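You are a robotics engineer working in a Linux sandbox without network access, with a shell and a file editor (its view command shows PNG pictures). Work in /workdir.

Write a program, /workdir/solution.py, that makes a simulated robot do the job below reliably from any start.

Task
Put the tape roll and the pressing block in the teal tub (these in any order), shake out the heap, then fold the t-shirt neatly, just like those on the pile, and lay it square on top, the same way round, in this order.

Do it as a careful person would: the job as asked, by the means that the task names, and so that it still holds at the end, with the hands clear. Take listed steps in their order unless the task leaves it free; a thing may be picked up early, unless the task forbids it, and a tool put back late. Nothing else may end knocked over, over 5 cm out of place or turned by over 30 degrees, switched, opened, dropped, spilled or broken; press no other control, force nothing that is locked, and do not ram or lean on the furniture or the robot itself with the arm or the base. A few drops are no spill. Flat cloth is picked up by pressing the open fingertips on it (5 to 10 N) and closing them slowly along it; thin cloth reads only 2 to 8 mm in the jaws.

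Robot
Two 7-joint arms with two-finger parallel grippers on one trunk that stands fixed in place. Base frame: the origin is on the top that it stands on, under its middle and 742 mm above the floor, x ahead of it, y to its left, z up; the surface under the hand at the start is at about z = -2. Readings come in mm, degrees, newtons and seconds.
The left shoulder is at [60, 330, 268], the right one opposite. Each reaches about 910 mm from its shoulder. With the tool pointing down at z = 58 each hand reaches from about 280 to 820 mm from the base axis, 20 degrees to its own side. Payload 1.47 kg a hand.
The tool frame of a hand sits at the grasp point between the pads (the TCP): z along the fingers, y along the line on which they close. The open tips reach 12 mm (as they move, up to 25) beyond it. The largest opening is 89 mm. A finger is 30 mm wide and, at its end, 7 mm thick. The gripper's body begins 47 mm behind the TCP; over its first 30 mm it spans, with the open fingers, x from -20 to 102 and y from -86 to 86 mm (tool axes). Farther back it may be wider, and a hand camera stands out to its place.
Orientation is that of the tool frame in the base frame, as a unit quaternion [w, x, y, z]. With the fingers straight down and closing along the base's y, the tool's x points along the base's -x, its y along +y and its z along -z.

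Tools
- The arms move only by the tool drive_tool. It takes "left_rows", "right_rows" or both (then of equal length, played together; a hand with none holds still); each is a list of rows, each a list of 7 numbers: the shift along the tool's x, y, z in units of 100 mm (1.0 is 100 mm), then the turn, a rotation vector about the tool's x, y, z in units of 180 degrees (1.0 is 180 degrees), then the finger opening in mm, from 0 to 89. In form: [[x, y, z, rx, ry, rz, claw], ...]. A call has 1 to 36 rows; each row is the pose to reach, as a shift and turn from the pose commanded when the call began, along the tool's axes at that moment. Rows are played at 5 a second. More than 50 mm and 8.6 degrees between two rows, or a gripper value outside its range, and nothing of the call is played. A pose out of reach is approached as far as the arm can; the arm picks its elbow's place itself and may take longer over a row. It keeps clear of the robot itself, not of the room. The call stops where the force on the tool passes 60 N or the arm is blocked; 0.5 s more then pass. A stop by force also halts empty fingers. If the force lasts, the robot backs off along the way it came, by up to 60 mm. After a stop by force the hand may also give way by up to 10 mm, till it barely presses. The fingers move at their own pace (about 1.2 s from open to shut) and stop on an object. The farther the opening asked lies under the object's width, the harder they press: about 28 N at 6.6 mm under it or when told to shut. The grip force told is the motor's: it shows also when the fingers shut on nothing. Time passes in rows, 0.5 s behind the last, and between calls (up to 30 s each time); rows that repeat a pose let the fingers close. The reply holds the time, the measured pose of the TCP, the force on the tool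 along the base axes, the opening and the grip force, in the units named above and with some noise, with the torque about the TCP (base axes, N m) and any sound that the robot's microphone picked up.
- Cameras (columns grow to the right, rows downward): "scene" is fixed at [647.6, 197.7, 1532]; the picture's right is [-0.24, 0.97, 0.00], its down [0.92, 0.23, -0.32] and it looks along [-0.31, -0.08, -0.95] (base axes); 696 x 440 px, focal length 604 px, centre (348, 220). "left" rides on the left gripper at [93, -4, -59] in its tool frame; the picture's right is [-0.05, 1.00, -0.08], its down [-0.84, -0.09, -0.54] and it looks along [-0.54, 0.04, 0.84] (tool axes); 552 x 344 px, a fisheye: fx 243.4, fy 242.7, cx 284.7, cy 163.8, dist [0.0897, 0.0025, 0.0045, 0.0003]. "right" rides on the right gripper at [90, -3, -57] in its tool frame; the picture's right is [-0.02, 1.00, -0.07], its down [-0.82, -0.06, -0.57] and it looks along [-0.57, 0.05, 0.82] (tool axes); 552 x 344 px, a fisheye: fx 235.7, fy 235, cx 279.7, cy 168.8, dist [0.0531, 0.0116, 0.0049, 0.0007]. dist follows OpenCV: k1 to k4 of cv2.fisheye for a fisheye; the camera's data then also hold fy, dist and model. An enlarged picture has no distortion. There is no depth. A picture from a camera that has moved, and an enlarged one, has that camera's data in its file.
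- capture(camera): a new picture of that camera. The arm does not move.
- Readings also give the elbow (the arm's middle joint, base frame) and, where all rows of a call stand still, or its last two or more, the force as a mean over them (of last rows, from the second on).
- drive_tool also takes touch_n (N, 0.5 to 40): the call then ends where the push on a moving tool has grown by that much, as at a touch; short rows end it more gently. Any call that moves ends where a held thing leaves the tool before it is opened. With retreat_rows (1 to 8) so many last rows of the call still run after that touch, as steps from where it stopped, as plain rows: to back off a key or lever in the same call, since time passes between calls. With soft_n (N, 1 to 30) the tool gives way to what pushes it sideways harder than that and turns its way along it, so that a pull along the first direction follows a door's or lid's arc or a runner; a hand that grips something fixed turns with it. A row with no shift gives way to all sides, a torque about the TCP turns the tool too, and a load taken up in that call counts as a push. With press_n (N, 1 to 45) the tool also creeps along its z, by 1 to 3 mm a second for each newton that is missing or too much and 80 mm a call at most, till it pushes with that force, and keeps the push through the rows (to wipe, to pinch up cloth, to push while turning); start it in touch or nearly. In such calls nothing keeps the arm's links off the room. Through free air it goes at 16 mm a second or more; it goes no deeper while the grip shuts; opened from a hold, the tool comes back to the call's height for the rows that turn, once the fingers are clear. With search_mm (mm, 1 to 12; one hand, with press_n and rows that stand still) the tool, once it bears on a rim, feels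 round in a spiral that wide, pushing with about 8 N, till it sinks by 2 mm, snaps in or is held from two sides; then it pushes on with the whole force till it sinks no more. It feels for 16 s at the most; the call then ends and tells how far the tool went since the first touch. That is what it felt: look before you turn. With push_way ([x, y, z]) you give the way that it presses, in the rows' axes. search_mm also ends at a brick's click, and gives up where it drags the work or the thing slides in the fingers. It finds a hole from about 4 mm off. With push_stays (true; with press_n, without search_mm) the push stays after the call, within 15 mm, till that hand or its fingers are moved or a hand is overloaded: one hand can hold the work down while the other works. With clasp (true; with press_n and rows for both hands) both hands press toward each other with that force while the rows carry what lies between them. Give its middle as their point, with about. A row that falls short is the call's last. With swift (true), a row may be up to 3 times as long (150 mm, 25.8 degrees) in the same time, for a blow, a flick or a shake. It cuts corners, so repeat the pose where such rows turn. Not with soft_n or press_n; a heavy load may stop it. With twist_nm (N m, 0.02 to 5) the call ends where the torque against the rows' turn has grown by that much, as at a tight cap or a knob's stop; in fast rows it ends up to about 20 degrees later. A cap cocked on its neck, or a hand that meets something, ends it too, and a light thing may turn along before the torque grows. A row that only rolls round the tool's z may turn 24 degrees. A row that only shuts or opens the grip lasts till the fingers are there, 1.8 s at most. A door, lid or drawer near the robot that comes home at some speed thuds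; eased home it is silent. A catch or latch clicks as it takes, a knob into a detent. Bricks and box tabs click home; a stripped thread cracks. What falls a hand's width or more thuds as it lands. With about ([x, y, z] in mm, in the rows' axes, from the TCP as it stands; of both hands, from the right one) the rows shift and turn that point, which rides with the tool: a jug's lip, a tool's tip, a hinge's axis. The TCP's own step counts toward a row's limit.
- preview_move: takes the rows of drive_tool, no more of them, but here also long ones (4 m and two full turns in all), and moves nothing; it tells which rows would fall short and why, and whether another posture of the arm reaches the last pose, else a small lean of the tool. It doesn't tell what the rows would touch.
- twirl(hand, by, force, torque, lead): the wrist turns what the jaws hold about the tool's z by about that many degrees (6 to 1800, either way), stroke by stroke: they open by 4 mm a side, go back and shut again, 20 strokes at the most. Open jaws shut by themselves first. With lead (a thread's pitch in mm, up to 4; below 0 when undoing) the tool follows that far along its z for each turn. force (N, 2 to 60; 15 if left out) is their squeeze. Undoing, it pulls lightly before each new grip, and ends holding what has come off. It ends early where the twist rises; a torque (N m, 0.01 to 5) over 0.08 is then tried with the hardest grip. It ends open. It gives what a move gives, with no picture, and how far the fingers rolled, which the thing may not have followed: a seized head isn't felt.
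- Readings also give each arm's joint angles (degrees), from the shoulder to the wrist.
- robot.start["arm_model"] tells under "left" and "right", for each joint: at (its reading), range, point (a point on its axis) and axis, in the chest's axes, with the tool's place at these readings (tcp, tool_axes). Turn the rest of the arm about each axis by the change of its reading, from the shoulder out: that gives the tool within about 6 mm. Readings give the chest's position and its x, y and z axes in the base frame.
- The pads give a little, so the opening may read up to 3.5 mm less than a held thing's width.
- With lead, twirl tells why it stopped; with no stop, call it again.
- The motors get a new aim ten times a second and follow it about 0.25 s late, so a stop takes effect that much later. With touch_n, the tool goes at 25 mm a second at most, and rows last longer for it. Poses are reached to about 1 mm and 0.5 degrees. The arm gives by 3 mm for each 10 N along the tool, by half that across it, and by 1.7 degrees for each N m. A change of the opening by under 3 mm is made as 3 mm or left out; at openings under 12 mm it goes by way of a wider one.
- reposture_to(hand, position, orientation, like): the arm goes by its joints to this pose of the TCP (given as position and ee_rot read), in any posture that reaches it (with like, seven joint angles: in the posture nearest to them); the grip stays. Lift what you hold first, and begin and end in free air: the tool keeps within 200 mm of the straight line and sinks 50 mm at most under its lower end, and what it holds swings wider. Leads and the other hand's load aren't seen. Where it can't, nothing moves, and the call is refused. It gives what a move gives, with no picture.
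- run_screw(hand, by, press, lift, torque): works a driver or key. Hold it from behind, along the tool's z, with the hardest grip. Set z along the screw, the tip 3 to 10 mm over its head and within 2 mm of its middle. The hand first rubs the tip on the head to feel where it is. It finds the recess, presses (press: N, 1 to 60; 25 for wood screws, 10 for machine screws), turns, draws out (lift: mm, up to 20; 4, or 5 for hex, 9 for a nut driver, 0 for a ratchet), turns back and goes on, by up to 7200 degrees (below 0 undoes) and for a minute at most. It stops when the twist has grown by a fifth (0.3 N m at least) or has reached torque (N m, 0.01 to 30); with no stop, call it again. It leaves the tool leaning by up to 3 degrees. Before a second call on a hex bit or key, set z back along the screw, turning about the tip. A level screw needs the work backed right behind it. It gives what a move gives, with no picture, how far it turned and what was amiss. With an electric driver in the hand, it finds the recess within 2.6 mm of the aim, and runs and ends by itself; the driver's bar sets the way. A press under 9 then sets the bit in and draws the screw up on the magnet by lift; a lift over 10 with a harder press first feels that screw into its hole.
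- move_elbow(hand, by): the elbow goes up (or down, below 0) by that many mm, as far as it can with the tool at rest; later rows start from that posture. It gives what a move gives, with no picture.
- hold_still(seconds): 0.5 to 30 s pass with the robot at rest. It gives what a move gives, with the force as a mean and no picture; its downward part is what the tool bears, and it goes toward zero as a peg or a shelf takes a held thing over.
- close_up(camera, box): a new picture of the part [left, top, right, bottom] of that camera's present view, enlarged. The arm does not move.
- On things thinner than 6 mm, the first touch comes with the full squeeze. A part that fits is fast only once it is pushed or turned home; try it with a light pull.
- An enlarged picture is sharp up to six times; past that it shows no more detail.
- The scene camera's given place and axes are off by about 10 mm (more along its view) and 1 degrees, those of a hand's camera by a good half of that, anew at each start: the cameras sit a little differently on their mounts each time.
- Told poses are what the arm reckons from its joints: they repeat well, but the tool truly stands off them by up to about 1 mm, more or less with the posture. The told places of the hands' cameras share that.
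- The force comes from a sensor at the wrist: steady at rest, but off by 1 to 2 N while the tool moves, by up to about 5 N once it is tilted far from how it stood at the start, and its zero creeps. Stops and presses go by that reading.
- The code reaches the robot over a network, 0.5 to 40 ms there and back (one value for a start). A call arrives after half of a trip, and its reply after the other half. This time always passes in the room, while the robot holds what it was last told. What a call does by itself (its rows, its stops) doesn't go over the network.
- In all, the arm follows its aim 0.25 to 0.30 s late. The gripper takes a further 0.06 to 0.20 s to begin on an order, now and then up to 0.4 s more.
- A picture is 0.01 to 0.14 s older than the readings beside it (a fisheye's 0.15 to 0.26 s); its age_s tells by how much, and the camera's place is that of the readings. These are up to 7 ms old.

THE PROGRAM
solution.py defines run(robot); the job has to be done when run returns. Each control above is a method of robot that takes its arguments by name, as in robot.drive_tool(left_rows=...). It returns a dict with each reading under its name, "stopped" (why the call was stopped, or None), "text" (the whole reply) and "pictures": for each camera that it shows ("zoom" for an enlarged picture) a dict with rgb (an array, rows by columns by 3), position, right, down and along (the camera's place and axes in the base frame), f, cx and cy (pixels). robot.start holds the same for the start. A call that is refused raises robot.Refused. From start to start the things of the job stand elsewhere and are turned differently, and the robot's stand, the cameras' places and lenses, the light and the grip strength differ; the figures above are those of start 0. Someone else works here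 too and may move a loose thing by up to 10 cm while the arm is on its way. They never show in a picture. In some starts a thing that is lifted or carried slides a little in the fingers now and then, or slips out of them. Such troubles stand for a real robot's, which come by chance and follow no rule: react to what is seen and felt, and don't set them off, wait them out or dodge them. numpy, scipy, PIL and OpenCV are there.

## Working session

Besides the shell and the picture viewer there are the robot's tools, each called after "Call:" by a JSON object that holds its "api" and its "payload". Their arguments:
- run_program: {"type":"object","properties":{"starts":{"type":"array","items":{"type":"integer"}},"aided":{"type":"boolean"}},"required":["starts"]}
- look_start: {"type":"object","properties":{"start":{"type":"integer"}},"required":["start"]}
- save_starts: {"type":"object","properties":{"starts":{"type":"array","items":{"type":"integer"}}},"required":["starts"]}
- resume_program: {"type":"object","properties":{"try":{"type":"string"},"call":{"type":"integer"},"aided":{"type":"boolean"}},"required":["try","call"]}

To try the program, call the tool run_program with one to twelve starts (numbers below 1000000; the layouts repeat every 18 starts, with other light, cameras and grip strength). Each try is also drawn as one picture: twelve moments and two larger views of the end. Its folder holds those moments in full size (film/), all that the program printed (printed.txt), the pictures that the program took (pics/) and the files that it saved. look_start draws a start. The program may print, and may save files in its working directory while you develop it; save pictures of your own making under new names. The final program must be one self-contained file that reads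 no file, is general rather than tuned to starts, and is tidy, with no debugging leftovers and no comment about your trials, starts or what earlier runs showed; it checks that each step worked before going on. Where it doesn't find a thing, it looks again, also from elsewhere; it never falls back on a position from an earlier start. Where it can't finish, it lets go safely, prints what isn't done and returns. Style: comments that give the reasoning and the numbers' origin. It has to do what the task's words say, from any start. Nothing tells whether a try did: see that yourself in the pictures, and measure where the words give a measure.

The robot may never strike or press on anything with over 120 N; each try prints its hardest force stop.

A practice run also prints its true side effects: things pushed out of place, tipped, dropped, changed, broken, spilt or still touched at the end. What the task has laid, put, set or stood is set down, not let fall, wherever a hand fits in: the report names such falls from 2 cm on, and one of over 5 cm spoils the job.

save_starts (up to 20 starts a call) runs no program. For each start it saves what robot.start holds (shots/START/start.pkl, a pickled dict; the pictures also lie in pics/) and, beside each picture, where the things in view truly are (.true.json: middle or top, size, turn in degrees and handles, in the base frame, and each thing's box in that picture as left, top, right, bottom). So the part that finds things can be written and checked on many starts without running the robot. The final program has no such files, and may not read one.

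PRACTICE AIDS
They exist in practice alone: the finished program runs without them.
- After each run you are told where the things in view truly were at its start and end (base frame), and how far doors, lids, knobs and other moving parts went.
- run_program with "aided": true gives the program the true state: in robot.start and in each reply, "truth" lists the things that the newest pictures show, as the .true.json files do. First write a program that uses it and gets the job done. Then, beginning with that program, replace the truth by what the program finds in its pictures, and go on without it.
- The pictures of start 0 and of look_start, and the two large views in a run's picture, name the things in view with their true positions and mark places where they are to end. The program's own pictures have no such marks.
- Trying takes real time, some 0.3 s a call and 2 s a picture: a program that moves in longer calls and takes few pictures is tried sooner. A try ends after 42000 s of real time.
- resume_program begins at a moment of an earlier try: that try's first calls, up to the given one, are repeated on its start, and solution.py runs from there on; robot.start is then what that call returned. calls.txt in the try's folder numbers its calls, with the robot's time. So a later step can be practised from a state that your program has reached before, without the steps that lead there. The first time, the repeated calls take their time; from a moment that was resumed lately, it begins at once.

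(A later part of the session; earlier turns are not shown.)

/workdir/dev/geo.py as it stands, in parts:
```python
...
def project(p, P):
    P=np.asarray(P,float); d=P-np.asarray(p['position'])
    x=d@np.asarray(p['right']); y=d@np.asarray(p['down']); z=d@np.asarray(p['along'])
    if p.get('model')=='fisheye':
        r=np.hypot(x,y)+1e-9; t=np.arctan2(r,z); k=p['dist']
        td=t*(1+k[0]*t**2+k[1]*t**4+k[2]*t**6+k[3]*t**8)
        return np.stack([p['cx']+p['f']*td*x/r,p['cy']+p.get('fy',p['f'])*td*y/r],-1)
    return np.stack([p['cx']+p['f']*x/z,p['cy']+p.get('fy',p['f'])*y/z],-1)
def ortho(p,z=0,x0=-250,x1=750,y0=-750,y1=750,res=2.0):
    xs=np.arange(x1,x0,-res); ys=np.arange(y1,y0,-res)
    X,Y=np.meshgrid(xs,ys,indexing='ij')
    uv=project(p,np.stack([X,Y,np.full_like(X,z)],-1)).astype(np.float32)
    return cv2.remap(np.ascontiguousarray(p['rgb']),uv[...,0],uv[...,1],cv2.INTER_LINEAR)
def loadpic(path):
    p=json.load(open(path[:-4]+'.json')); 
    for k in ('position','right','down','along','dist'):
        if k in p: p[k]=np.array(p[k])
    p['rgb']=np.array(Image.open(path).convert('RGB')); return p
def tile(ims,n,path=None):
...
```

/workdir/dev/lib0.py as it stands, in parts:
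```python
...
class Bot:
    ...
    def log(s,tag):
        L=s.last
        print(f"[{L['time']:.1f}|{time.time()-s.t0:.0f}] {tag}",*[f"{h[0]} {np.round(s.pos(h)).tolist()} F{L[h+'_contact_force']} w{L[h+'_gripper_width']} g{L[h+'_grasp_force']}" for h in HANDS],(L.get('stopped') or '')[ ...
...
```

Call:
{"api": "run_program", "payload": {"starts": [1,3,8], "aided": true}}

```text
start 1: the program ran to its end; ended at 51 s after 39 calls; force stops 0; side effects: pressed on wally- with the arm or base; picture: runs/005_start1/film.png
truly, at the start (base frame, mm): tape roll middle [466.0, -181.0, 7.0], turned -82.0 degrees; teal tub top [482.0, -367.0, 1.0], turned 88.0 degrees; pressing block middle [517.0, -49.0, 15.0], turned 85.0 degrees; orange t-shirt middle [355.0, -36.0, 26.0], its own corners (two of the hem, then the upper outer ends) [[363.0, -132.0, -1.0], [315.0, -80.0, -1.0], [331.0, 36.0, -1.0], [398.0, -107.0, -1.0]], the middle of its top edge [357.0, 26.0, 7.0], 21% lying open; folded orange t-shirt middle [395.0, 291.0, 35.0]; folded orange t-shirt middle [400.0, 284.0, 15.0]; shirt board middle [400.0, 284.0, 1.0], turned 168.0 degrees
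truly, at the end (base frame, mm): tape roll middle [466.0, -181.0, 7.0], turned -82.0 degrees; teal tub top [482.0, -367.0, 1.0], turned 88.0 degrees; pressing block middle [517.0, -49.0, 15.0], turned 85.0 degrees; orange t-shirt middle [333.0, -329.0, 32.0], its own corners (two of the hem, then the upper outer ends) [[236.0, -395.0, -1.0], [200.0, -340.0, -1.0], [325.0, -295.0, -1.0], [463.0, -376.0, 3.0]], the middle of its top edge [393.0, -301.0, 36.0], 26% lying open; folded orange t-shirt middle [395.0, 291.0, 35.0]; folded orange t-shirt middle [400.0, 284.0, 15.0]; shirt board middle [400.0, 284.0, 1.0], turned 168.0 degrees; tea towel middle [198.0, -536.0, 18.0], its own corners [[74.0, -543.0, 3.0], [183.0, -594.0, 3.0], [290.0, -493.0, 3.0], [139.0, -454.0, 14.0]], 24% lying open; teal tub middle [482.0, -367.0, 17.0], turned 88.0 degrees; towel basket middle [182.0, -556.0, 27.0], turned 2.0 degrees; shirt basket middle [86.0, 552.0, 27.0], turned 1.0 degrees
 press of base, trunk or arm so far: 48 N', 'stops so far: 1']
   T  [[[306,-330,-1],[235,-251,-1],[293,-157,-1],[327,-122,-1]],[379,-42,3],[313,-198,18],83,0.39]
[30.2|274] over l [267.0, 75.0, 262.0] F[-0.1, -0.2, -0.1] w0.0 g20.5 r [304.0, -310.0, 33.0] F[-1.0, 0.8, 6.2] w55.2 g1.2  ['hardest press of base, trunk or arm so far: 48 N', 'stops so far: 1']
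[33.5|324] pinch l [267.0, 75.0, 262.0] F[-0.1, -0.2, -0.2] w0.0 g20.6 r [305.0, -310.0, 32.0] F[0.3, 1.3, 6.9] w7.7 g21.9  ['hardest press of base, trunk or arm so far: 48 N', 'stops so far: 1']
[35.4|357] both l [321.0, 162.0, 351.0] F[0.0, -0.3, -0.2] w0.0 g20.6 r [321.0, -236.0, 346.0] F[-0.3, 0.7, -1.0] w7.2 g21.9  ['hardest press of base, trunk or arm so far: 48 N', 'stops so far: 1']
   T  [[[316,-255,315],[251,-251,197],[233,-222,42],[399,-289,96]],[345,-187,73],[329,-224,199],345,0.17]
[40.0|428] stretch l [320.0, 261.0, 350.0] F[0.1, -0.3, 0.2] w0.0 g21.1 r [320.0, -337.0, 351.0] F[0.0, 0.5, -0.7] w7.2 g21.4  ['hardest press of base, trunk or arm so far: 48 N', 'stops so far: 1']
   T  [[[316,-357,319],[247,-352,201],[264,-308,35],[394,-390,99]],[333,-318,72],[325,-331,200],349,0.14]
[44.8|509] lay l [251.0, 257.0, 137.0] F[-0.3, -0.2, -0.2] w0.0 g21.0 r [264.0, -332.0, 137.0] F[-0.6, 0.8, -0.3] w7.2 g21.5 stopped in row 13 (right hand): the arm was blocked (upper arm on something outside); the  ['the left upper arm leant on something, up to 111 N', 'hardest press of base, trunk or arm so far: 157 N', 'stops so far: 2']
   T  [[[260,-351,106],[201,-341,1],[325,-295,-1],[468,-371,3]],[394,-301,36],[339,-319,56],136,0.21]
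[46.5|524] rel l [251.0, 255.0, 148.0] F[-0.2, 0.2, 0.1] w49.9 g0.1 r [261.0, -323.0, 180.0] F[0.2, 0.6, -0.2] w50.4 g0.1  ['hardest press of base, trunk or arm so far: 157 N', 'stops so far: 2']
   T  [[[236,-395,-1],[200,-340,-1],[325,-295,-1],[463,-376,3]],[393,-301,36],[333,-329,32],91,0.26]
[48.1|527] still l [251.0, 255.0, 148.0] F[-0.1, 0.1, 0.0] w49.9 g0.1 r [261.0, -323.0, 180.0] F[0.0, 0.3, -0.2] w50.4 g0.1  ['hardest press of base, trunk or arm so far: 157 N', 'stops so far: 2']
[49.6|528] still l [251.0, 255.0, 148.0] F[-0.3, 0.1, 0.1] w49.9 g0.0 r [261.0, -323.0, 180.0] F[0.1, 0.4, -0.2] w50.4 g0.0  ['hardest press of base, trunk or arm so far: 157 N', 'stops so far: 2']
[51.1|529] still l [251.0, 255.0, 148.0] F[-0.2, 0.0, 0.1] w49.9 g0.1 r [261.0, -323.0, 180.0] F[0.1, 0.4, -0.2] w50.4 g0.0  ['hardest press of base, trunk or arm so far: 157 N', 'stops so far: 2']

start 3: the program ran to its end; ended at 62 s after 39 calls; force stops 0; side effects: none; picture: runs/005_start3/film.png
truly, at the start (base frame, mm): tape roll middle [518.0, -248.0, 1.0], turned -103.0 degrees; teal tub top [430.0, -391.0, -4.0], turned 94.0 degrees; pressing block middle [512.0, -47.0, 11.0], turned -175.0 degrees; orange t-shirt middle [332.0, -97.0, 26.0], its own corners (two of the hem, then the upper outer ends) [[322.0, -140.0, -7.0], [305.0, -89.0, -7.0], [329.0, 19.0, -7.0], [387.0, -140.0, -7.0]], the middle of its top edge [334.0, -67.0, 48.0], 18% lying open; folded orange t-shirt middle [397.0, 234.0, 30.0]; folded orange t-shirt middle [391.0, 228.0, 10.0]; shirt board middle [392.0, 228.0, -4.0], turned 90.0 degrees; shirt basket middle [216.0, 518.0, 17.0], turned -3.0 degrees; teal tub middle [430.0, -391.0, 12.0], turned 94.0 degrees
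truly, at the end (base frame, mm): tape roll middle [518.0, -248.0, 1.0], turned -103.0 degrees; teal tub top [430.0, -391.0, -4.0], turned 94.0 degrees; pressing block middle [512.0, -47.0, 11.0], turned -175.0 degrees; orange t-shirt middle [264.0, -58.0, 0.0], its own corners (two of the hem, then the upper outer ends) [[179.0, 190.0, -6.0], [279.0, -51.0, 8.0], [201.0, -256.0, 2.0], [449.0, 34.0, -5.0]], the middle of its top edge [354.0, -204.0, -7.0], 57% lying open; folded orange t-shirt middle [397.0, 234.0, 30.0]; folded orange t-shirt middle [391.0, 228.0, 10.0]; shirt board middle [392.0, 228.0, -4.0], turned 90.0 degrees; teal tub middle [430.0, -391.0, 12.0], turned 94.0 degrees; tea towel middle [171.0, -565.0, 16.0], its own corners [[43.0, -567.0, -4.0], [141.0, -608.0, -4.0], [260.0, -535.0, -3.0], [56.0, -502.0, -4.0]], 28% lying open; towel basket middle [147.0, -586.0, 17.0], turned -3.0 degrees; shirt basket middle [216.0, 518.0, 17.0], turned -3.0 degrees
0.4] w3.7 g28.3 r [259.0, -158.0, 258.0] F[0.0, 0.0, -0.2] w54.8 g0.1  ['hardest press of base, trunk or arm so far: 52 N', 'stops so far: 1']
   T  [[[300,172,349],[348,86,106],[259,-47,-4],[318,162,41]],[288,51,-7],[304,108,105],368,0.18]
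[42.6|525] over l [300.0, 180.0, 370.0] F[0.2, 0.0, -0.4] w3.7 g27.5 r [264.0, -27.0, 27.0] F[0.2, 0.1, 0.2] w54.8 g0.0  ['hardest press of base, trunk or arm so far: 52 N', 'stops so far: 1']
[46.7|570] pinch l [300.0, 180.0, 370.0] F[0.4, -0.1, -0.4] w3.7 g28.0 r [265.0, -24.0, 19.0] F[0.0, 1.1, 7.5] w3.7 g27.4  ['hardest press of base, trunk or arm so far: 52 N', 'stops so far: 1']
[49.2|607] both l [320.0, 132.0, 350.0] F[0.0, -0.3, -0.3] w3.7 g28.6 r [318.0, -269.0, 348.0] F[0.3, -0.1, 0.0] w3.7 g28.1  ['hardest press of base, trunk or arm so far: 52 N', 'stops so far: 1']
   T  [[[315,132,328],[376,-100,257],[317,-271,324],[344,26,24]],[345,-208,131],[328,-78,218],346,0.25]
[51.9|636] stretch l [320.0, 175.0, 350.0] F[0.0, -2.8, -0.2] w3.7 g27.2 r [319.0, -312.0, 350.0] F[0.0, 2.6, -0.2] w3.7 g27.8 stopped in row 6 (right hand): the force on the tool changed by as much as was asked; the  ['hardest press of base, trunk or arm so far: 52 N', 'stops so far: 1']
   T  [[[315,175,328],[349,-81,294],[318,-313,326],[332,32,56]],[334,-204,149],[321,-75,255],346,0.22]
[54.9|670] lay l [226.0, 171.0, 113.0] F[0.5, -2.2, -0.7] w3.7 g28.1 r [231.0, -308.0, 118.0] F[-0.1, 1.2, -0.1] w3.7 g28.1  ['hardest press of base, trunk or arm so far: 52 N', 'stops so far: 1']
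   T  [[[222,171,92],[262,-81,61],[230,-309,94],[448,34,-5]],[355,-204,-7],[269,-75,43],114,0.54]
[56.8|681] rel l [231.0, 173.0, 161.0] F[0.0, 0.0, -0.1] w50.0 g0.1 r [234.0, -309.0, 153.0] F[0.2, -0.2, -0.1] w50.0 g0.1  ['hardest press of base, trunk or arm so far: 52 N', 'stops so far: 1']
   T  [[[179,190,-6],[279,-51,8],[201,-256,2],[449,34,-5]],[354,-204,-7],[264,-58,0],36,0.57]
[58.5|684] still l [231.0, 173.0, 161.0] F[0.0, 0.1, 0.0] w50.0 g0.1 r [234.0, -310.0, 153.0] F[0.2, -0.2, -0.1] w50.0 g0.0  ['hardest press of base, trunk or arm so far: 52 N', 'stops so far: 1']
[60.0|685] still l [231.0, 173.0, 161.0] F[0.1, 0.0, 0.0] w50.0 g0.1 r [234.0, -310.0, 153.0] F[0.2, -0.2, -0.1] w50.0 g0.0  ['hardest press of base, trunk or arm so far: 52 N', 'stops so far: 1']
[61.5|686] still l [231.0, 173.0, 161.0] F[0.1, 0.0, -0.1] w50.0 g0.0 r [234.0, -310.0, 153.0] F[0.2, -0.2, -0.1] w50.0 g0.1  ['hardest press of base, trunk or arm so far: 52 N', 'stops so far: 1']

start 8: the program ran to its end; ended at 70 s after 39 calls; force stops 0; side effects: none; picture: runs/005_start8/film.png
truly, at the start (base frame, mm): tape roll middle [564.0, -183.0, 10.0], turned -78.0 degrees; teal tub top [494.0, -338.0, 4.0], turned 106.0 degrees; pressing block middle [534.0, -83.0, 19.0], turned -113.0 degrees; orange t-shirt middle [351.0, -20.0, 31.0], its own corners (two of the hem, then the upper outer ends) [[419.0, -11.0, 1.0], [354.0, -28.0, 1.0], [264.0, 25.0, 1.0], [405.0, -98.0, 1.0]], the middle of its top edge [251.0, -21.0, 5.0], 20% lying open; folded orange t-shirt middle [400.0, 282.0, 37.0]; folded orange t-shirt middle [397.0, 274.0, 18.0]; shirt board middle [397.0, 275.0, 4.0], turned 111.0 degrees; teal tub middle [494.0, -338.0, 21.0], turned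 106.0 degrees
truly, at the end (base frame, mm): tape roll middle [564.0, -183.0, 10.0], turned -78.0 degrees; teal tub top [494.0, -338.0, 4.0], turned 106.0 degrees; pressing block middle [534.0, -83.0, 19.0], turned -113.0 degrees; orange t-shirt middle [319.0, -283.0, 33.0], its own corners (two of the hem, then the upper outer ends) [[245.0, -312.0, 51.0], [380.0, -184.0, 16.0], [273.0, -215.0, 10.0], [354.0, -255.0, 1.0]], the middle of its top edge [238.0, -295.0, 13.0], 18% lying open; folded orange t-shirt middle [400.0, 282.0, 37.0]; folded orange t-shirt middle [397.0, 274.0, 18.0]; shirt board middle [397.0, 275.0, 4.0], turned 111.0 degrees; tea towel middle [238.0, -519.0, 21.0], its own corners [[116.0, -528.0, 5.0], [231.0, -576.0, 5.0], [344.0, -489.0, 5.0], [209.0, -438.0, 5.0]], 24% lying open; teal tub middle [494.0, -338.0, 21.0], turned 106.0 degrees; towel basket middle [226.0, -542.0, 28.0], turned 4.0 degrees
  ['hardest press of base, trunk or arm so far: 110 N', 'stops so far: 2']
   T  [[[377,-55,1],[309,-141,1],[286,-220,12],[331,-303,1]],[271,-226,46],[338,-212,29],99,0.22]
[42.7|399] over l [301.0, 220.0, 529.0] F[-0.2, 0.3, 0.2] w0.0 g22.6 r [370.0, -35.0, 34.0] F[0.3, 0.2, 0.1] w55.7 g0.1  ['hardest press of base, trunk or arm so far: 110 N', 'stops so far: 2']
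[50.6|496] pinch l [301.0, 220.0, 529.0] F[-0.3, 0.2, 0.3] w0.0 g22.5 r [372.0, -34.0, 28.0] F[0.0, -1.7, 6.5] w2.4 g3.3  ['hardest press of base, trunk or arm so far: 110 N', 'stops so far: 2']
[53.3|522] both l [320.0, 170.0, 350.0] F[0.1, -0.1, 0.0] w0.0 g22.4 r [321.0, -232.0, 347.0] F[0.3, 0.2, -0.5] w1.2 g28.0  ['hardest press of base, trunk or arm so far: 110 N', 'stops so far: 2']
   T  [[[316,-235,315],[319,-152,49],[275,-218,11],[354,-254,1]],[238,-294,10],[297,-262,77],327,0.16]
[57.9|556] stretch l [320.0, 270.0, 349.0] F[-0.1, -0.1, 0.1] w0.0 g22.7 r [320.0, -330.0, 350.0] F[0.3, 0.1, -0.6] w1.2 g27.9  ['hardest press of base, trunk or arm so far: 110 N', 'stops so far: 2']
   T  [[[315,-332,317],[318,-185,83],[274,-218,14],[354,-254,1]],[238,-299,11],[298,-288,80],330,0.14]
[61.7|590] lay l [253.0, 266.0, 139.0] F[-0.2, 0.0, -0.1] w0.0 g23.2 r [253.0, -324.0, 137.0] F[0.3, 0.2, -0.1] w1.2 g28.3 stopped in row 13 (right hand): the arm was blocked (upper arm on something outside); the  ['the right upper arm leant on something, up to 88 N', 'hardest press of base, trunk or arm so far: 110 N', 'stops so far: 3']
   T  [[[249,-326,108],[380,-184,17],[273,-215,9],[354,-255,1]],[238,-295,13],[317,-283,35],118,0.18]
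[65.1|608] rel l [250.0, 220.0, 349.0] F[0.1, 0.0, 0.0] w49.9 g0.0 r [250.0, -280.0, 349.0] F[0.3, 0.3, -0.2] w49.7 g0.1  ['hardest press of base, trunk or arm so far: 110 N', 'stops so far: 3']
   T  [[[245,-312,51],[380,-184,16],[273,-215,10],[354,-255,1]],[238,-295,13],[319,-283,33],88,0.18]
[66.6|610] still l [250.0, 220.0, 349.0] F[-0.1, 0.0, -0.1] w49.9 g0.1 r [250.0, -280.0, 349.0] F[0.2, 0.3, -0.2] w49.7 g0.1  ['hardest press of base, trunk or arm so far: 110 N', 'stops so far: 3']
[68.1|611] still l [250.0, 220.0, 349.0] F[0.1, 0.0, -0.1] w49.9 g0.2 r [250.0, -280.0, 349.0] F[0.2, 0.3, -0.2] w49.7 g0.0  ['hardest press of base, trunk or arm so far: 110 N', 'stops so far: 3']
[69.7|612] still l [250.0, 220.0, 349.0] F[-0.1, 0.1, 0.0] w49.9 g0.2 r [250.0, -280.0, 349.0] F[0.2, 0.2, -0.2] w49.7 g0.0  ['hardest press of base, trunk or arm so far: 110 N', 'stops so far: 3']
```

```bash
cd /workdir; ls runs; cat runs/005*/printed.txt | sed 's/\.0,/,/g; s/\.0\]/]/g; s/, /,/g'
```

```text
002_start0
003_start0
004_start0
005_start1
005_start3
005_start8
   T  [[[363,-132,-1],[315,-80,-1],[331,36,-1],[398,-107,-1]],[357,26,7],[355,-36,26],87,0.21]
[1.9|2] view l [330,362,331] F[0.4,-0.5,1.1] w54.7 g0.0 r [386,-66,350] F[0,-0.1,0] w88.8 g0.0  []
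[4.7|13] over l [330,362,331] F[0.3,-0.5,1.1] w54.7 g0.2 r [268,-58,34] F[0.3,0.1,5.3] w55.2 g1.2  []
[8.4|85] pinch l [330,362,331] F[0.4,-0.4,1.1] w54.7 g0.1 r [269,-58,34] F[0.7,0.8,7.2] w4.1 g28.0  []
[11.7|129] lift l [330,362,331] F[0.4,-0.4,1] w54.7 g0.1 r [324,-35,638] F[0.2,0.6,-0.9] w3.1 g27.1  []
   T  [[[311,-90,497],[279,1,521],[273,-60,319],[341,-87,304]],[401,71,312],[347,-19,443],629,0.19]
[13.8|151] shake l [330,362,331] F[-0.2,-0.5,1] w54.7 g0.0 r [320,-38,640] F[-0.6,0.5,-0.6] w3.1 g27.6  []
   T  [[[305,-94,498],[276,6,517],[300,-70,319],[331,-80,296]],[380,60,306],[338,-24,441],631,0.16]
[17.5|191] drag l [330,362,330] F[0,-0.6,1] w54.7 g0.0 r [301,-265,242] F[-0.3,0.5,-0.3] w3.1 g28.5 stopped in row 15 (right hand): the arm was blocked (upper arm on something outside); the  ['the right upper arm leant on something,up to 49 N','hardest press of base,trunk or arm so far: 48 N','stops so far: 1']
[19.6|209] look l [266,78,265] F[0,-0.4,0.1] w54.7 g0.2 r [301,-265,242] F[-0.1,0.7,-0.2] w3.1 g27.7  ['the right upper arm leant on something,up to 32 N','hardest press of base,trunk or arm so far: 48 N','stops so far: 1']
   T  [[[303,-326,90],[243,-227,118],[293,-157,-1],[328,-121,0]],[379,-43,0],[323,-189,70],231,0.33]
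[20.3|218] over l [267,76,264] F[0,-0.2,0] w54.7 g0.0 r [301,-265,242] F[-0.2,0.5,-0.3] w3.1 g28.3  ['the right upper arm leant on something,up to 32 N','hardest press of base,trunk or arm so far: 48 N','stops so far: 1']
[21.3|227] pinch l [268,76,260] F[0,-0.4,0.2] w54.7 g0.1 r [301,-265,242] F[-0.3,0.6,-0.1] w3.1 g27.6  ['the right upper arm leant on something,up to 20 N','hardest press of base,trunk or arm so far: 48 N','stops so far: 1']
[22.5|239] swap l [268,76,260] F[-0.1,-0.3,0.2] w0.0 g19.1 r [303,-261,249] F[0,0.5,-0.9] w3.1 g28.2  ['the right upper arm leant on something,up to 16 N','hardest press of base,trunk or arm so far: 48 N','stops so far: 1']
[24.2|253] lift l [267,76,260] F[0.1,-0.4,0.1] w0.0 g20.8 r [304,-276,256] F[0.2,0.6,-0.2] w54.5 g0.0  ['hardest press of base,trunk or arm so far: 48 N','stops so far: 1']
   T  [[[306,-330,-1],[235,-251,-1],[293,-157,-1],[327,-122,-1]],[379,-42,3],[313,-198,18],83,0.39]
[25.0|257] shake l [267,75,261] F[0,-0.3,0] w0.0 g20.3 r [304,-276,256] F[0.3,0.8,-0.4] w54.5 g0.0  ['hardest press of base,trunk or arm so far: 48 N','stops so far: 1']
   T  [[[306,-330,-1],[235,-251,-1],[293,-157,-1],[327,-122,-1]],[379,-42,3],[313,-198,18],83,0.39]
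[25.8|259] drag l [267,75,262] F[-0.1,-0.3,0] w0.0 g20.8 r [304,-276,256] F[0.2,0.7,-0.5] w54.5 g0.0  ['hardest press of base,trunk or arm so far: 48 N','stops so far: 1']
[27.9|261] look l [267,75,262] F[0,-0.1,-0.2] w0.0 g20.9 r [260,-127,261] F[-0.1,0.8,-0.2] w54.5 g0.0  ['hardest press of base,trunk or arm so far: 48 N','stops so far: 1']
   T  [[[306,-330,-1],[235,-251,-1],[293,-157,-1],[327,-122,-1]],[379,-42,3],[313,-198,18],83,0.39]
[30.2|274] over l [267,75,262] F[-0.1,-0.2,-0.1] w0.0 g20.5 r [304,-310,33] F[-1,0.8,6.2] w55.2 g1.2  ['hardest press of base,trunk or arm so far: 48 N','stops so far: 1']
[33.5|324] pinch l [267,75,262] F[-0.1,-0.2,-0.2] w0.0 g20.6 r [305,-310,32] F[0.3,1.3,6.9] w7.7 g21.9  ['hardest press of base,trunk or arm so far: 48 N','stops so far: 1']
[35.4|357] both l [321,162,351] F[0,-0.3,-0.2] w0.0 g20.6 r [321,-236,346] F[-0.3,0.7,-1] w7.2 g21.9  ['hardest press of base,trunk or arm so far: 48 N','stops so far: 1']
   T  [[[316,-255,315],[251,-251,197],[233,-222,42],[399,-289,96]],[345,-187,73],[329,-224,199],345,0.17]
[40.0|428] stretch l [320,261,350] F[0.1,-0.3,0.2] w0.0 g21.1 r [320,-337,351] F[0,0.5,-0.7] w7.2 g21.4  ['hardest press of base,trunk or arm so far: 48 N','stops so far: 1']
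   T  [[[316,-357,319],[247,-352,201],[264,-308,35],[394,-390,99]],[333,-318,72],[325,-331,200],349,0.14]
[44.8|509] lay l [251,257,137] F[-0.3,-0.2,-0.2] w0.0 g21.0 r [264,-332,137] F[-0.6,0.8,-0.3] w7.2 g21.5 stopped in row 13 (right hand): the arm was blocked (upper arm on something outside); the  ['the left upper arm leant on something,up to 111 N','hardest press of base,trunk or arm so far: 157 N','stops so far: 2']
   T  [[[260,-351,106],[201,-341,1],[325,-295,-1],[468,-371,3]],[394,-301,36],[339,-319,56],136,0.21]
[46.5|524] rel l [251,255,148] F[-0.2,0.2,0.1] w49.9 g0.1 r [261,-323,180] F[0.2,0.6,-0.2] w50.4 g0.1  ['hardest press of base,trunk or arm so far: 157 N','stops so far: 2']
   T  [[[236,-395,-1],[200,-340,-1],[325,-295,-1],[463,-376,3]],[393,-301,36],[333,-329,32],91,0.26]
[48.1|527] still l [251,255,148] F[-0.1,0.1,0] w49.9 g0.1 r [261,-323,180] F[0,0.3,-0.2] w50.4 g0.1  ['hardest press of base,trunk or arm so far: 157 N','stops so far: 2']
[49.6|528] still l [251,255,148] F[-0.3,0.1,0.1] w49.9 g0.0 r [261,-323,180] F[0.1,0.4,-0.2] w50.4 g0.0  ['hardest press of base,trunk or arm so far: 157 N','stops so far: 2']
[51.1|529] still l [251,255,148] F[-0.2,0,0.1] w49.9 g0.1 r [261,-323,180] F[0.1,0.4,-0.2] w50.4 g0.0  ['hardest press of base,trunk or arm so far: 157 N','stops so far: 2']
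   T  [[[322,-140,-7],[305,-89,-7],[329,19,-7],[387,-140,-7]],[334,-67,48],[332,-97,26],109,0.18]
[2.4|2] view l [340,315,326] F[0.1,0.2,0.1] w54.8 g0.0 r [376,-112,349] F[0.1,0.1,-0.1] w88.8 g0.0 stopped in row 6 (left hand): the arm was blocked (forearm on something outside); the comm ['the left forearm leant on something,up to 53 N','hardest press of base,trunk or arm so far: 52 N','stops so far: 1']
[5.0|14] over l [340,315,326] F[0.2,0.2,-0.1] w54.8 g0.1 r [332,4,26] F[0.1,0.1,0.3] w54.8 g0.2  ['hardest press of base,trunk or arm so far: 52 N','stops so far: 1']
[9.3|97] pinch l [340,315,326] F[0.2,0.1,0] w54.8 g0.0 r [334,4,24] F[-0.1,-1.6,7.8] w4.8 g27.5  ['hardest press of base,trunk or arm so far: 52 N','stops so far: 1']
[12.5|145] lift l [340,315,326] F[0.3,0.2,0] w54.8 g0.0 r [319,-68,637] F[0,-0.5,1.1] w4.4 g28.1  ['hardest press of base,trunk or arm so far: 52 N','stops so far: 1']
   T  [[[299,12,162],[375,-87,334],[328,-51,615],[292,-64,213]],[284,-108,458],[316,-43,390],634,0.09]
[14.5|172] shake l [340,316,326] F[0,0,-0.3] w54.8 g0.0 r [320,-68,640] F[-0.2,-0.7,0.9] w4.4 g27.8  ['hardest press of base,trunk or arm so far: 52 N','stops so far: 1']
   T  [[[280,-26,158],[384,-51,326],[329,-52,618],[308,-67,209]],[298,-110,458],[319,-43,390],635,0.09]
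[17.7|211] drag l [340,315,326] F[-0.1,0.2,-0.2] w54.8 g0.1 r [299,-318,363] F[-0.1,-0.6,0.4] w4.4 g27.6  ['hardest press of base,trunk or arm so far: 52 N','stops so far: 1']
[20.4|246] look l [260,22,260] F[-0.3,0,0.1] w54.8 g0.1 r [299,-318,363] F[-0.1,-0.4,0.3] w4.4 g28.0  ['hardest press of base,trunk or arm so far: 52 N','stops so far: 1']
   T  [[[286,-78,-7],[331,-271,38],[304,-309,336],[283,-184,-7]],[271,-330,167],[282,-246,120],357,0.16]
[22.4|270] over l [288,-97,26] F[0,-0.2,-0.3] w54.8 g0.0 r [299,-318,363] F[-0.2,-0.4,0.3] w4.4 g27.8  ['hardest press of base,trunk or arm so far: 52 N','stops so far: 1']
[26.8|331] pinch l [289,-100,19] F[0.4,-1.2,6.7] w3.7 g28.1 r [299,-318,363] F[-0.2,-0.4,0.3] w4.4 g28.2  ['hardest press of base,trunk or arm so far: 52 N','stops so far: 1']
[29.7|372] swap l [319,29,347] F[0.1,0.1,-0.6] w3.7 g28.2 r [320,-269,300] F[0,-0.1,-0.4] w4.4 g28.5  ['hardest press of base,trunk or arm so far: 52 N','stops so far: 1']
[33.2|412] lift l [322,-68,641] F[-0.2,-0.1,-0.7] w3.7 g28.3 r [332,-468,330] F[-0.2,-1.4,0.9] w54.8 g0.0  ['hardest press of base,trunk or arm so far: 52 N','stops so far: 1']
   T  [[[325,-83,623],[378,-135,385],[276,-106,155],[358,-49,307]],[285,-64,213],[322,-99,369],644,0.09]
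[35.5|438] shake l [320,-68,640] F[-0.2,0,-1] w3.7 g27.7 r [332,-469,330] F[0.1,-1.4,1] w54.8 g0.0  ['hardest press of base,trunk or arm so far: 52 N','stops so far: 1']
   T  [[[324,-82,623],[368,-145,380],[281,-114,152],[343,-47,303]],[285,-65,209],[321,-97,366],643,0.09]
[38.6|477] drag l [301,181,369] F[0.2,0,-0.2] w3.7 g28.2 r [332,-468,330] F[0.3,-1.5,1] w54.8 g0.1  ['hardest press of base,trunk or arm so far: 52 N','stops so far: 1']
[40.6|502] look l [301,180,370] F[0.1,0,-0.4] w3.7 g28.3 r [259,-158,258] F[0,0,-0.2] w54.8 g0.1  ['hardest press of base,trunk or arm so far: 52 N','stops so far: 1']
   T  [[[300,172,349],[348,86,106],[259,-47,-4],[318,162,41]],[288,51,-7],[304,108,105],368,0.18]
[42.6|525] over l [300,180,370] F[0.2,0,-0.4] w3.7 g27.5 r [264,-27,27] F[0.2,0.1,0.2] w54.8 g0.0  ['hardest press of base,trunk or arm so far: 52 N','stops so far: 1']
[46.7|570] pinch l [300,180,370] F[0.4,-0.1,-0.4] w3.7 g28.0 r [265,-24,19] F[0,1.1,7.5] w3.7 g27.4  ['hardest press of base,trunk or arm so far: 52 N','stops so far: 1']
[49.2|607] both l [320,132,350] F[0,-0.3,-0.3] w3.7 g28.6 r [318,-269,348] F[0.3,-0.1,0] w3.7 g28.1  ['hardest press of base,trunk or arm so far: 52 N','stops so far: 1']
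   T  [[[315,132,328],[376,-100,257],[317,-271,324],[344,26,24]],[345,-208,131],[328,-78,218],346,0.25]
[51.9|636] stretch l [320,175,350] F[0,-2.8,-0.2] w3.7 g27.2 r [319,-312,350] F[0,2.6,-0.2] w3.7 g27.8 stopped in row 6 (right hand): the force on the tool changed by as much as was asked; the  ['hardest press of base,trunk or arm so far: 52 N','stops so far: 1']
   T  [[[315,175,328],[349,-81,294],[318,-313,326],[332,32,56]],[334,-204,149],[321,-75,255],346,0.22]
[54.9|670] lay l [226,171,113] F[0.5,-2.2,-0.7] w3.7 g28.1 r [231,-308,118] F[-0.1,1.2,-0.1] w3.7 g28.1  ['hardest press of base,trunk or arm so far: 52 N','stops so far: 1']
   T  [[[222,171,92],[262,-81,61],[230,-309,94],[448,34,-5]],[355,-204,-7],[269,-75,43],114,0.54]
[56.8|681] rel l [231,173,161] F[0,0,-0.1] w50.0 g0.1 r [234,-309,153] F[0.2,-0.2,-0.1] w50.0 g0.1  ['hardest press of base,trunk or arm so far: 52 N','stops so far: 1']
   T  [[[179,190,-6],[279,-51,8],[201,-256,2],[449,34,-5]],[354,-204,-7],[264,-58,0],36,0.57]
[58.5|684] still l [231,173,161] F[0,0.1,0] w50.0 g0.1 r [234,-310,153] F[0.2,-0.2,-0.1] w50.0 g0.0  ['hardest press of base,trunk or arm so far: 52 N','stops so far: 1']
[60.0|685] still l [231,173,161] F[0.1,0,0] w50.0 g0.1 r [234,-310,153] F[0.2,-0.2,-0.1] w50.0 g0.0  ['hardest press of base,trunk or arm so far: 52 N','stops so far: 1']
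[61.5|686] still l [231,173,161] F[0.1,0,-0.1] w50.0 g0.0 r [234,-310,153] F[0.2,-0.2,-0.1] w50.0 g0.1  ['hardest press of base,trunk or arm so far: 52 N','stops so far: 1']
   T  [[[419,-11,1],[354,-28,1],[264,25,1],[405,-98,1]],[251,-21,5],[351,-20,31],129,0.2]
[2.0|2] view l [343,360,330] F[-1,1,0.2] w54.7 g0.1 r [548,-32,277] F[0,-0.1,-0.1] w88.8 g0.1 stopped in row 7 (left hand): the arm was blocked (forearm on something outside); the comm ['the left forearm leant on something,up to 53 N','hardest press of base,trunk or arm so far: 52 N','stops so far: 1']
[5.2|17] over l [343,360,330] F[-1,1,0.2] w54.7 g0.0 r [259,-27,35] F[0,-0.4,3.5] w55.2 g0.2  ['the left forearm leant on something,up to 37 N','hardest press of base,trunk or arm so far: 52 N','stops so far: 1']
[13.7|178] pinch l [343,360,330] F[-0.9,1,0.3] w54.7 g0.1 r [260,-26,34] F[1.3,0,6.9] w4.1 g10.4  ['the left forearm leant on something,up to 10 N','hardest press of base,trunk or arm so far: 52 N','stops so far: 1']
[16.9|222] lift l [343,360,330] F[-0.8,0.9,0.3] w54.7 g0.0 r [322,-28,637] F[0.1,-0.1,-0.7] w3.1 g8.8  ['the left forearm leant on something,up to 16 N','hardest press of base,trunk or arm so far: 52 N','stops so far: 1']
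   T  [[[332,69,381],[325,-11,437],[265,19,568],[349,-62,351]],[301,-19,594],[336,-8,517],630,0.12]
[18.9|248] shake l [343,360,330] F[-0.9,0.9,0.2] w54.7 g0.0 r [320,-31,641] F[0.3,0,-0.4] w3.1 g8.4  ['the left forearm leant on something,up to 12 N','hardest press of base,trunk or arm so far: 52 N','stops so far: 1']
   T  [[[318,66,376],[329,-13,432],[264,16,569],[343,-70,351]],[296,-24,592],[332,-13,516],631,0.12]
[21.7|282] drag l [343,359,330] F[-1,0.6,0.1] w54.7 g0.0 r [312,-86,277] F[-0.1,0.5,1.2] w3.1 g8.3 stopped in row 12 (right hand): the arm was blocked (upper arm on something outside); the  ['the right upper arm leant on something,up to 111 N','hardest press of base,trunk or arm so far: 110 N','stops so far: 2']
[23.9|305] look l [260,60,260] F[-0.2,0.1,0.2] w54.7 g0.1 r [312,-86,274] F[0.2,0,-0.5] w3.1 g9.0  ['the right upper arm leant on something,up to 7 N','hardest press of base,trunk or arm so far: 110 N','stops so far: 2']
   T  [[[307,6,5],[319,-73,63],[255,-43,200],[339,-113,1]],[286,-81,223],[321,-74,148],263,0.12]
[25.0|321] over l [289,-13,179] F[-2.9,3.4,-1.7] w54.5 g0.0 r [314,-87,276] F[3,-3.5,1.6] w3.1 g8.3  ['the right upper arm leant on something,up to 6 N','hardest press of base,trunk or arm so far: 110 N','stops so far: 2']
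[25.8|332] pinch l [290,-13,178] F[-2.8,3.5,-1.5] w54.5 g0.1 r [314,-86,276] F[3,-3.6,1.5] w3.1 g8.5  ['hardest press of base,trunk or arm so far: 110 N','stops so far: 2']
[27.6|351] swap l [321,68,352] F[0.2,0,-0.1] w0.0 g22.6 r [319,-230,298] F[0.7,0.2,-0.5] w3.1 g8.3  ['hardest press of base,trunk or arm so far: 110 N','stops so far: 2']
[32.1|375] lift l [319,-30,641] F[-0.7,1,0] w0.0 g22.7 r [330,-430,332] F[0,0.1,0] w55.2 g0.0  ['hardest press of base,trunk or arm so far: 110 N','stops so far: 2']
   T  [[[377,-55,1],[309,-141,1],[286,-220,12],[331,-303,1]],[271,-226,46],[338,-212,29],99,0.22]
[34.3|378] shake l [320,-30,640] F[-0.6,1,0.1] w0.0 g22.7 r [330,-430,332] F[0.3,0.1,-0.1] w55.2 g0.0  ['hardest press of base,trunk or arm so far: 110 N','stops so far: 2']
   T  [[[377,-55,1],[309,-141,1],[286,-220,12],[331,-303,1]],[271,-226,46],[338,-212,29],99,0.22]
[37.0|381] drag l [301,220,529] F[-0.3,0.4,0.3] w0.0 g22.4 r [330,-429,332] F[0.2,0.2,0] w55.2 g0.0  ['hardest press of base,trunk or arm so far: 110 N','stops so far: 2']
[39.8|384] look l [301,220,529] F[-0.2,0.3,0.2] w0.0 g23.0 r [263,-121,259] F[0.2,0,0] w55.2 g0.2  ['hardest press of base,trunk or arm so far: 110 N','stops so far: 2']
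   T  [[[377,-55,1],[309,-141,1],[286,-220,12],[331,-303,1]],[271,-226,46],[338,-212,29],99,0.22]
[42.7|399] over l [301,220,529] F[-0.2,0.3,0.2] w0.0 g22.6 r [370,-35,34] F[0.3,0.2,0.1] w55.7 g0.1  ['hardest press of base,trunk or arm so far: 110 N','stops so far: 2']
[50.6|496] pinch l [301,220,529] F[-0.3,0.2,0.3] w0.0 g22.5 r [372,-34,28] F[0,-1.7,6.5] w2.4 g3.3  ['hardest press of base,trunk or arm so far: 110 N','stops so far: 2']
[53.3|522] both l [320,170,350] F[0.1,-0.1,0] w0.0 g22.4 r [321,-232,347] F[0.3,0.2,-0.5] w1.2 g28.0  ['hardest press of base,trunk or arm so far: 110 N','stops so far: 2']
   T  [[[316,-235,315],[319,-152,49],[275,-218,11],[354,-254,1]],[238,-294,10],[297,-262,77],327,0.16]
[57.9|556] stretch l [320,270,349] F[-0.1,-0.1,0.1] w0.0 g22.7 r [320,-330,350] F[0.3,0.1,-0.6] w1.2 g27.9  ['hardest press of base,trunk or arm so far: 110 N','stops so far: 2']
   T  [[[315,-332,317],[318,-185,83],[274,-218,14],[354,-254,1]],[238,-299,11],[298,-288,80],330,0.14]
[61.7|590] lay l [253,266,139] F[-0.2,0,-0.1] w0.0 g23.2 r [253,-324,137] F[0.3,0.2,-0.1] w1.2 g28.3 stopped in row 13 (right hand): the arm was blocked (upper arm on something outside); the  ['the right upper arm leant on something,up to 88 N','hardest press of base,trunk or arm so far: 110 N','stops so far: 3']
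   T  [[[249,-326,108],[380,-184,17],[273,-215,9],[354,-255,1]],[238,-295,13],[317,-283,35],118,0.18]
[65.1|608] rel l [250,220,349] F[0.1,0,0] w49.9 g0.0 r [250,-280,349] F[0.3,0.3,-0.2] w49.7 g0.1  ['hardest press of base,trunk or arm so far: 110 N','stops so far: 3']
   T  [[[245,-312,51],[380,-184,16],[273,-215,10],[354,-255,1]],[238,-295,13],[319,-283,33],88,0.18]
[66.6|610] still l [250,220,349] F[-0.1,0,-0.1] w49.9 g0.1 r [250,-280,349] F[0.2,0.3,-0.2] w49.7 g0.1  ['hardest press of base,trunk or arm so far: 110 N','stops so far: 3']
[68.1|611] still l [250,220,349] F[0.1,0,-0.1] w49.9 g0.2 r [250,-280,349] F[0.2,0.3,-0.2] w49.7 g0.0  ['hardest press of base,trunk or arm so far: 110 N','stops so far: 3']
[69.7|612] still l [250,220,349] F[-0.1,0.1,0] w49.9 g0.2 r [250,-280,349] F[0.2,0.2,-0.2] w49.7 g0.0  ['hardest press of base,trunk or arm so far: 110 N','stops so far: 3']
```

```bash
cd /workdir/dev; ls ../runs/005_start3/pics/*.png | xargs -n1 basename | tr '\n' ' '; python3 -c "
from geo import *
import glob
f=sorted(glob.glob('../runs/005_start3/pics/*.png'))[3:]
sel=[f[i] for i in (1,3,6,8,10,11)]
ims=[loadpic(n)['rgb'] for n in sel]+[loadpic(f[12])['rgb'][60:404,100:652]]+[ortho(loadpic(n),-5,50,550,-400,400,1.45) for n in f[13:15]]
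tile(ims,3,'/tmp/a.png')"
```

```text
000_left.png 000_right.png 000_scene.png 006_left.png 009_left.png 010_scene.png 014_left.png 015_scene.png 022_right.png 024_right.png 025_scene.png 029_right.png 030_scene.png 037_left.png 038_right.png 039_scene.png 042_left.png 043_right.png 044_scene.png 
```

View /tmp/a.png

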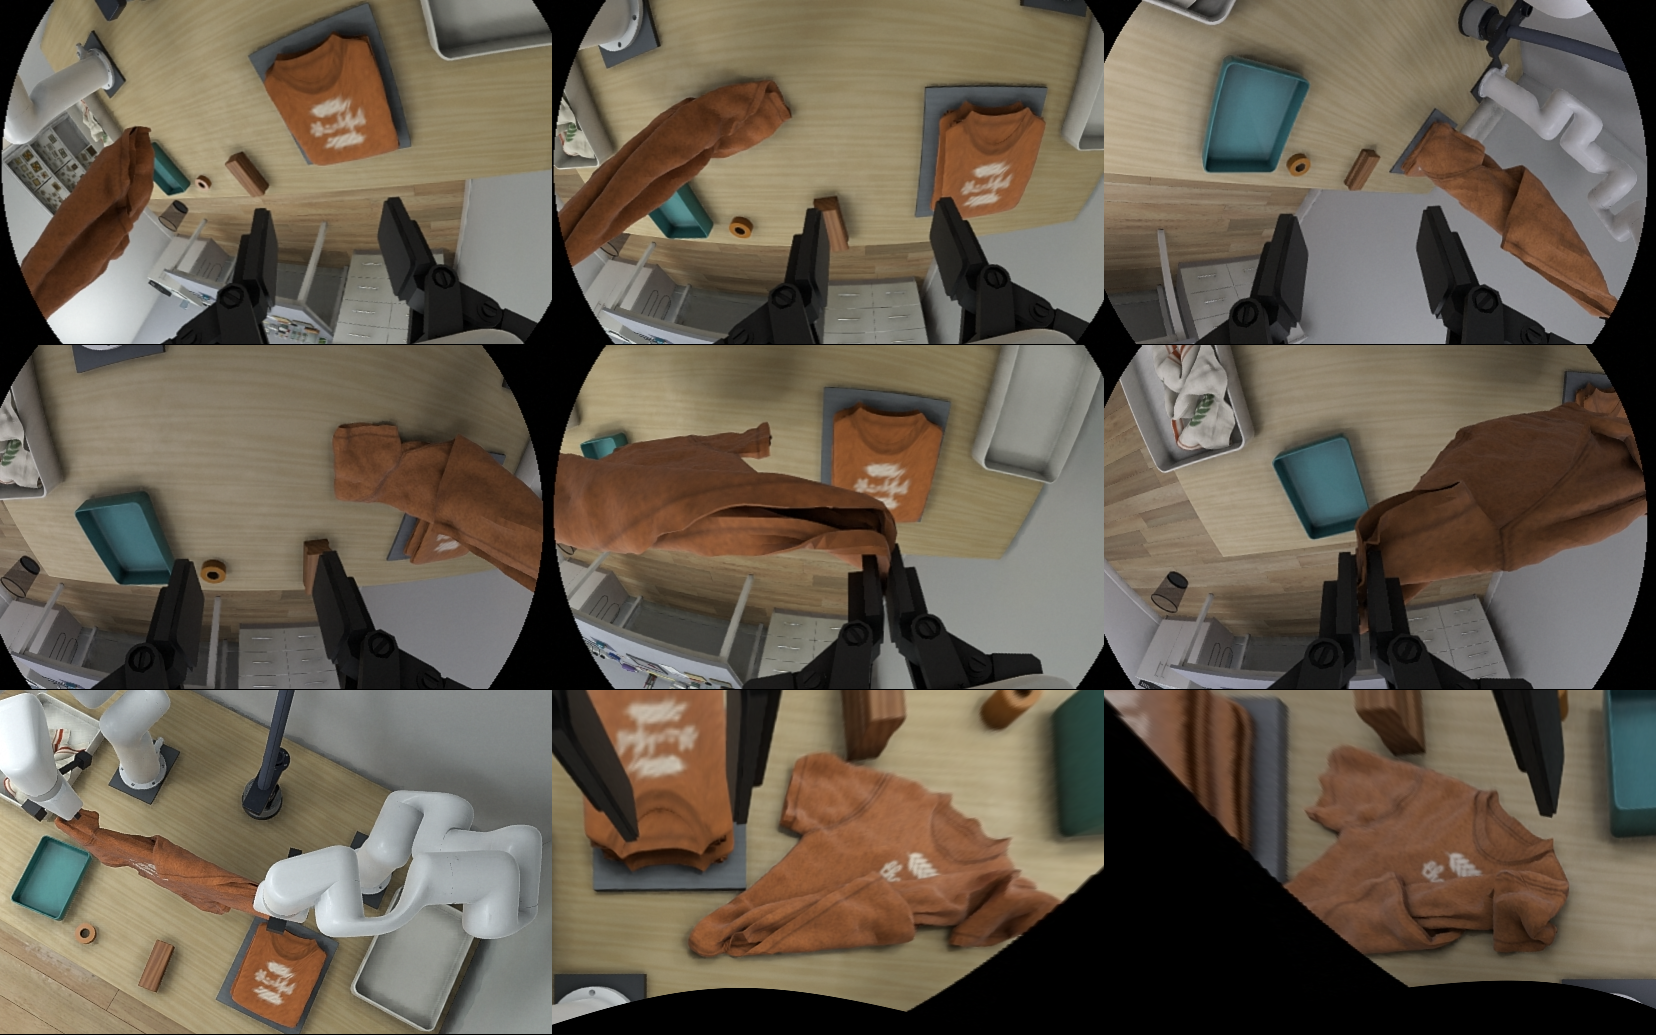

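```bash
cd /workdir/dev; cat > edge.py <<'E'
from geo import *
def samp(p,P):
    uv=project(p,P).astype(np.float32); h,w=p['rgb'].shape[:2]
    im=np.log(cv2.GaussianBlur(p['rgb'],(0,0),.7).astype(np.float32)+8)
    o=cv2.remap(im,uv[...,0],uv[...,1],cv2.INTER_LINEAR)
    ok=(uv[...,0]>2)&(uv[...,0]<w-3)&(uv[...,1]>2)&(uv[...,1]<h-3)&(o.max(-1)>np.log(50))
    return o,ok
def front(pics):
    xs=np.arange(400,800,3.); ys=np.arange(-550,450,8.); best=(0,)
    for a in np.arange(-14,14.1,.5):
        X=xs[:,None]-np.tan(np.radians(a))*ys[None]; P=np.stack([X,X*0+ys,X*0],-1); S=[]
        for p in pics:
            o,ok=samp(p,P); g=(o[3:]-o[:-3]); v=ok[3:]&ok[:-3]
            S.append(np.linalg.norm((np.clip(g,-.15,.15)*v[...,None]).sum(1),axis=-1)/(v.sum(1)+10))
        from scipy.ndimage import maximum_filter1d as mf
        S=np.array(S); S=(.5*S+.5*mf(S,5,axis=1)); s=np.prod(S+.01,0)**(1/len(S)); k=s.argmax()
        if s[k]>best[0]: best=(s[k],xs[k]+4.5,a)
    return best
if __name__=='__main__':
    ims=[];R={}
    for s in range(18):
        pics=[loadpic(f'../shots/{s}/pics/000_{c}.png') for c in ('scene','left','right')]
        sc,x,a=front(pics); print(s,round(float(sc),2),x,a,end=' | '); R[s]=(x,a)
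        u=np.array([np.cos(np.radians(a)),np.sin(np.radians(a)),0]); v=np.array([-u[1],u[0],0])
        A,B=np.meshgrid(np.arange(60,-900,-5.),np.arange(850,-750,-5.),indexing='ij')
        uv=project(pics[0],np.array([x,0,0])+A[...,None]*u+B[...,None]*v).astype(np.float32)
        o=cv2.remap(pics[0]['rgb'],uv[...,0],uv[...,1],cv2.INTER_LINEAR)
        o[12,::4]=(255,0,0); o[12+156,::4]=(255,0,0); o[::4,30]=(255,0,0); ims.append(o)
    tile(ims,5,'/tmp/a.png'); json.dump(R,open('edges.json','w'))
E
python3 edge.py
```

```text
0 0.2 527.5 -2.0 | 1 0.11 587.5 2.0 | 2 0.13 500.5 2.0 | 3 0.12 599.5 -3.0 | 4 0.14 575.5 -2.5 | 5 0.08 575.5 -4.5 | 6 0.12 617.5 -4.0 | 7 0.11 545.5 -2.0 | 8 0.16 605.5 4.5 | 9 0.11 569.5 3.5 | 10 0.13 500.5 -6.0 | 11 0.1 536.5 -5.5 | 12 0.17 590.5 3.0 | 13 0.16 593.5 6.0 | 14 0.18 512.5 -2.5 | 15 0.12 581.5 5.5 | 16 0.1 527.5 3.5 | 17 0.1 605.5 0.0 | 
```

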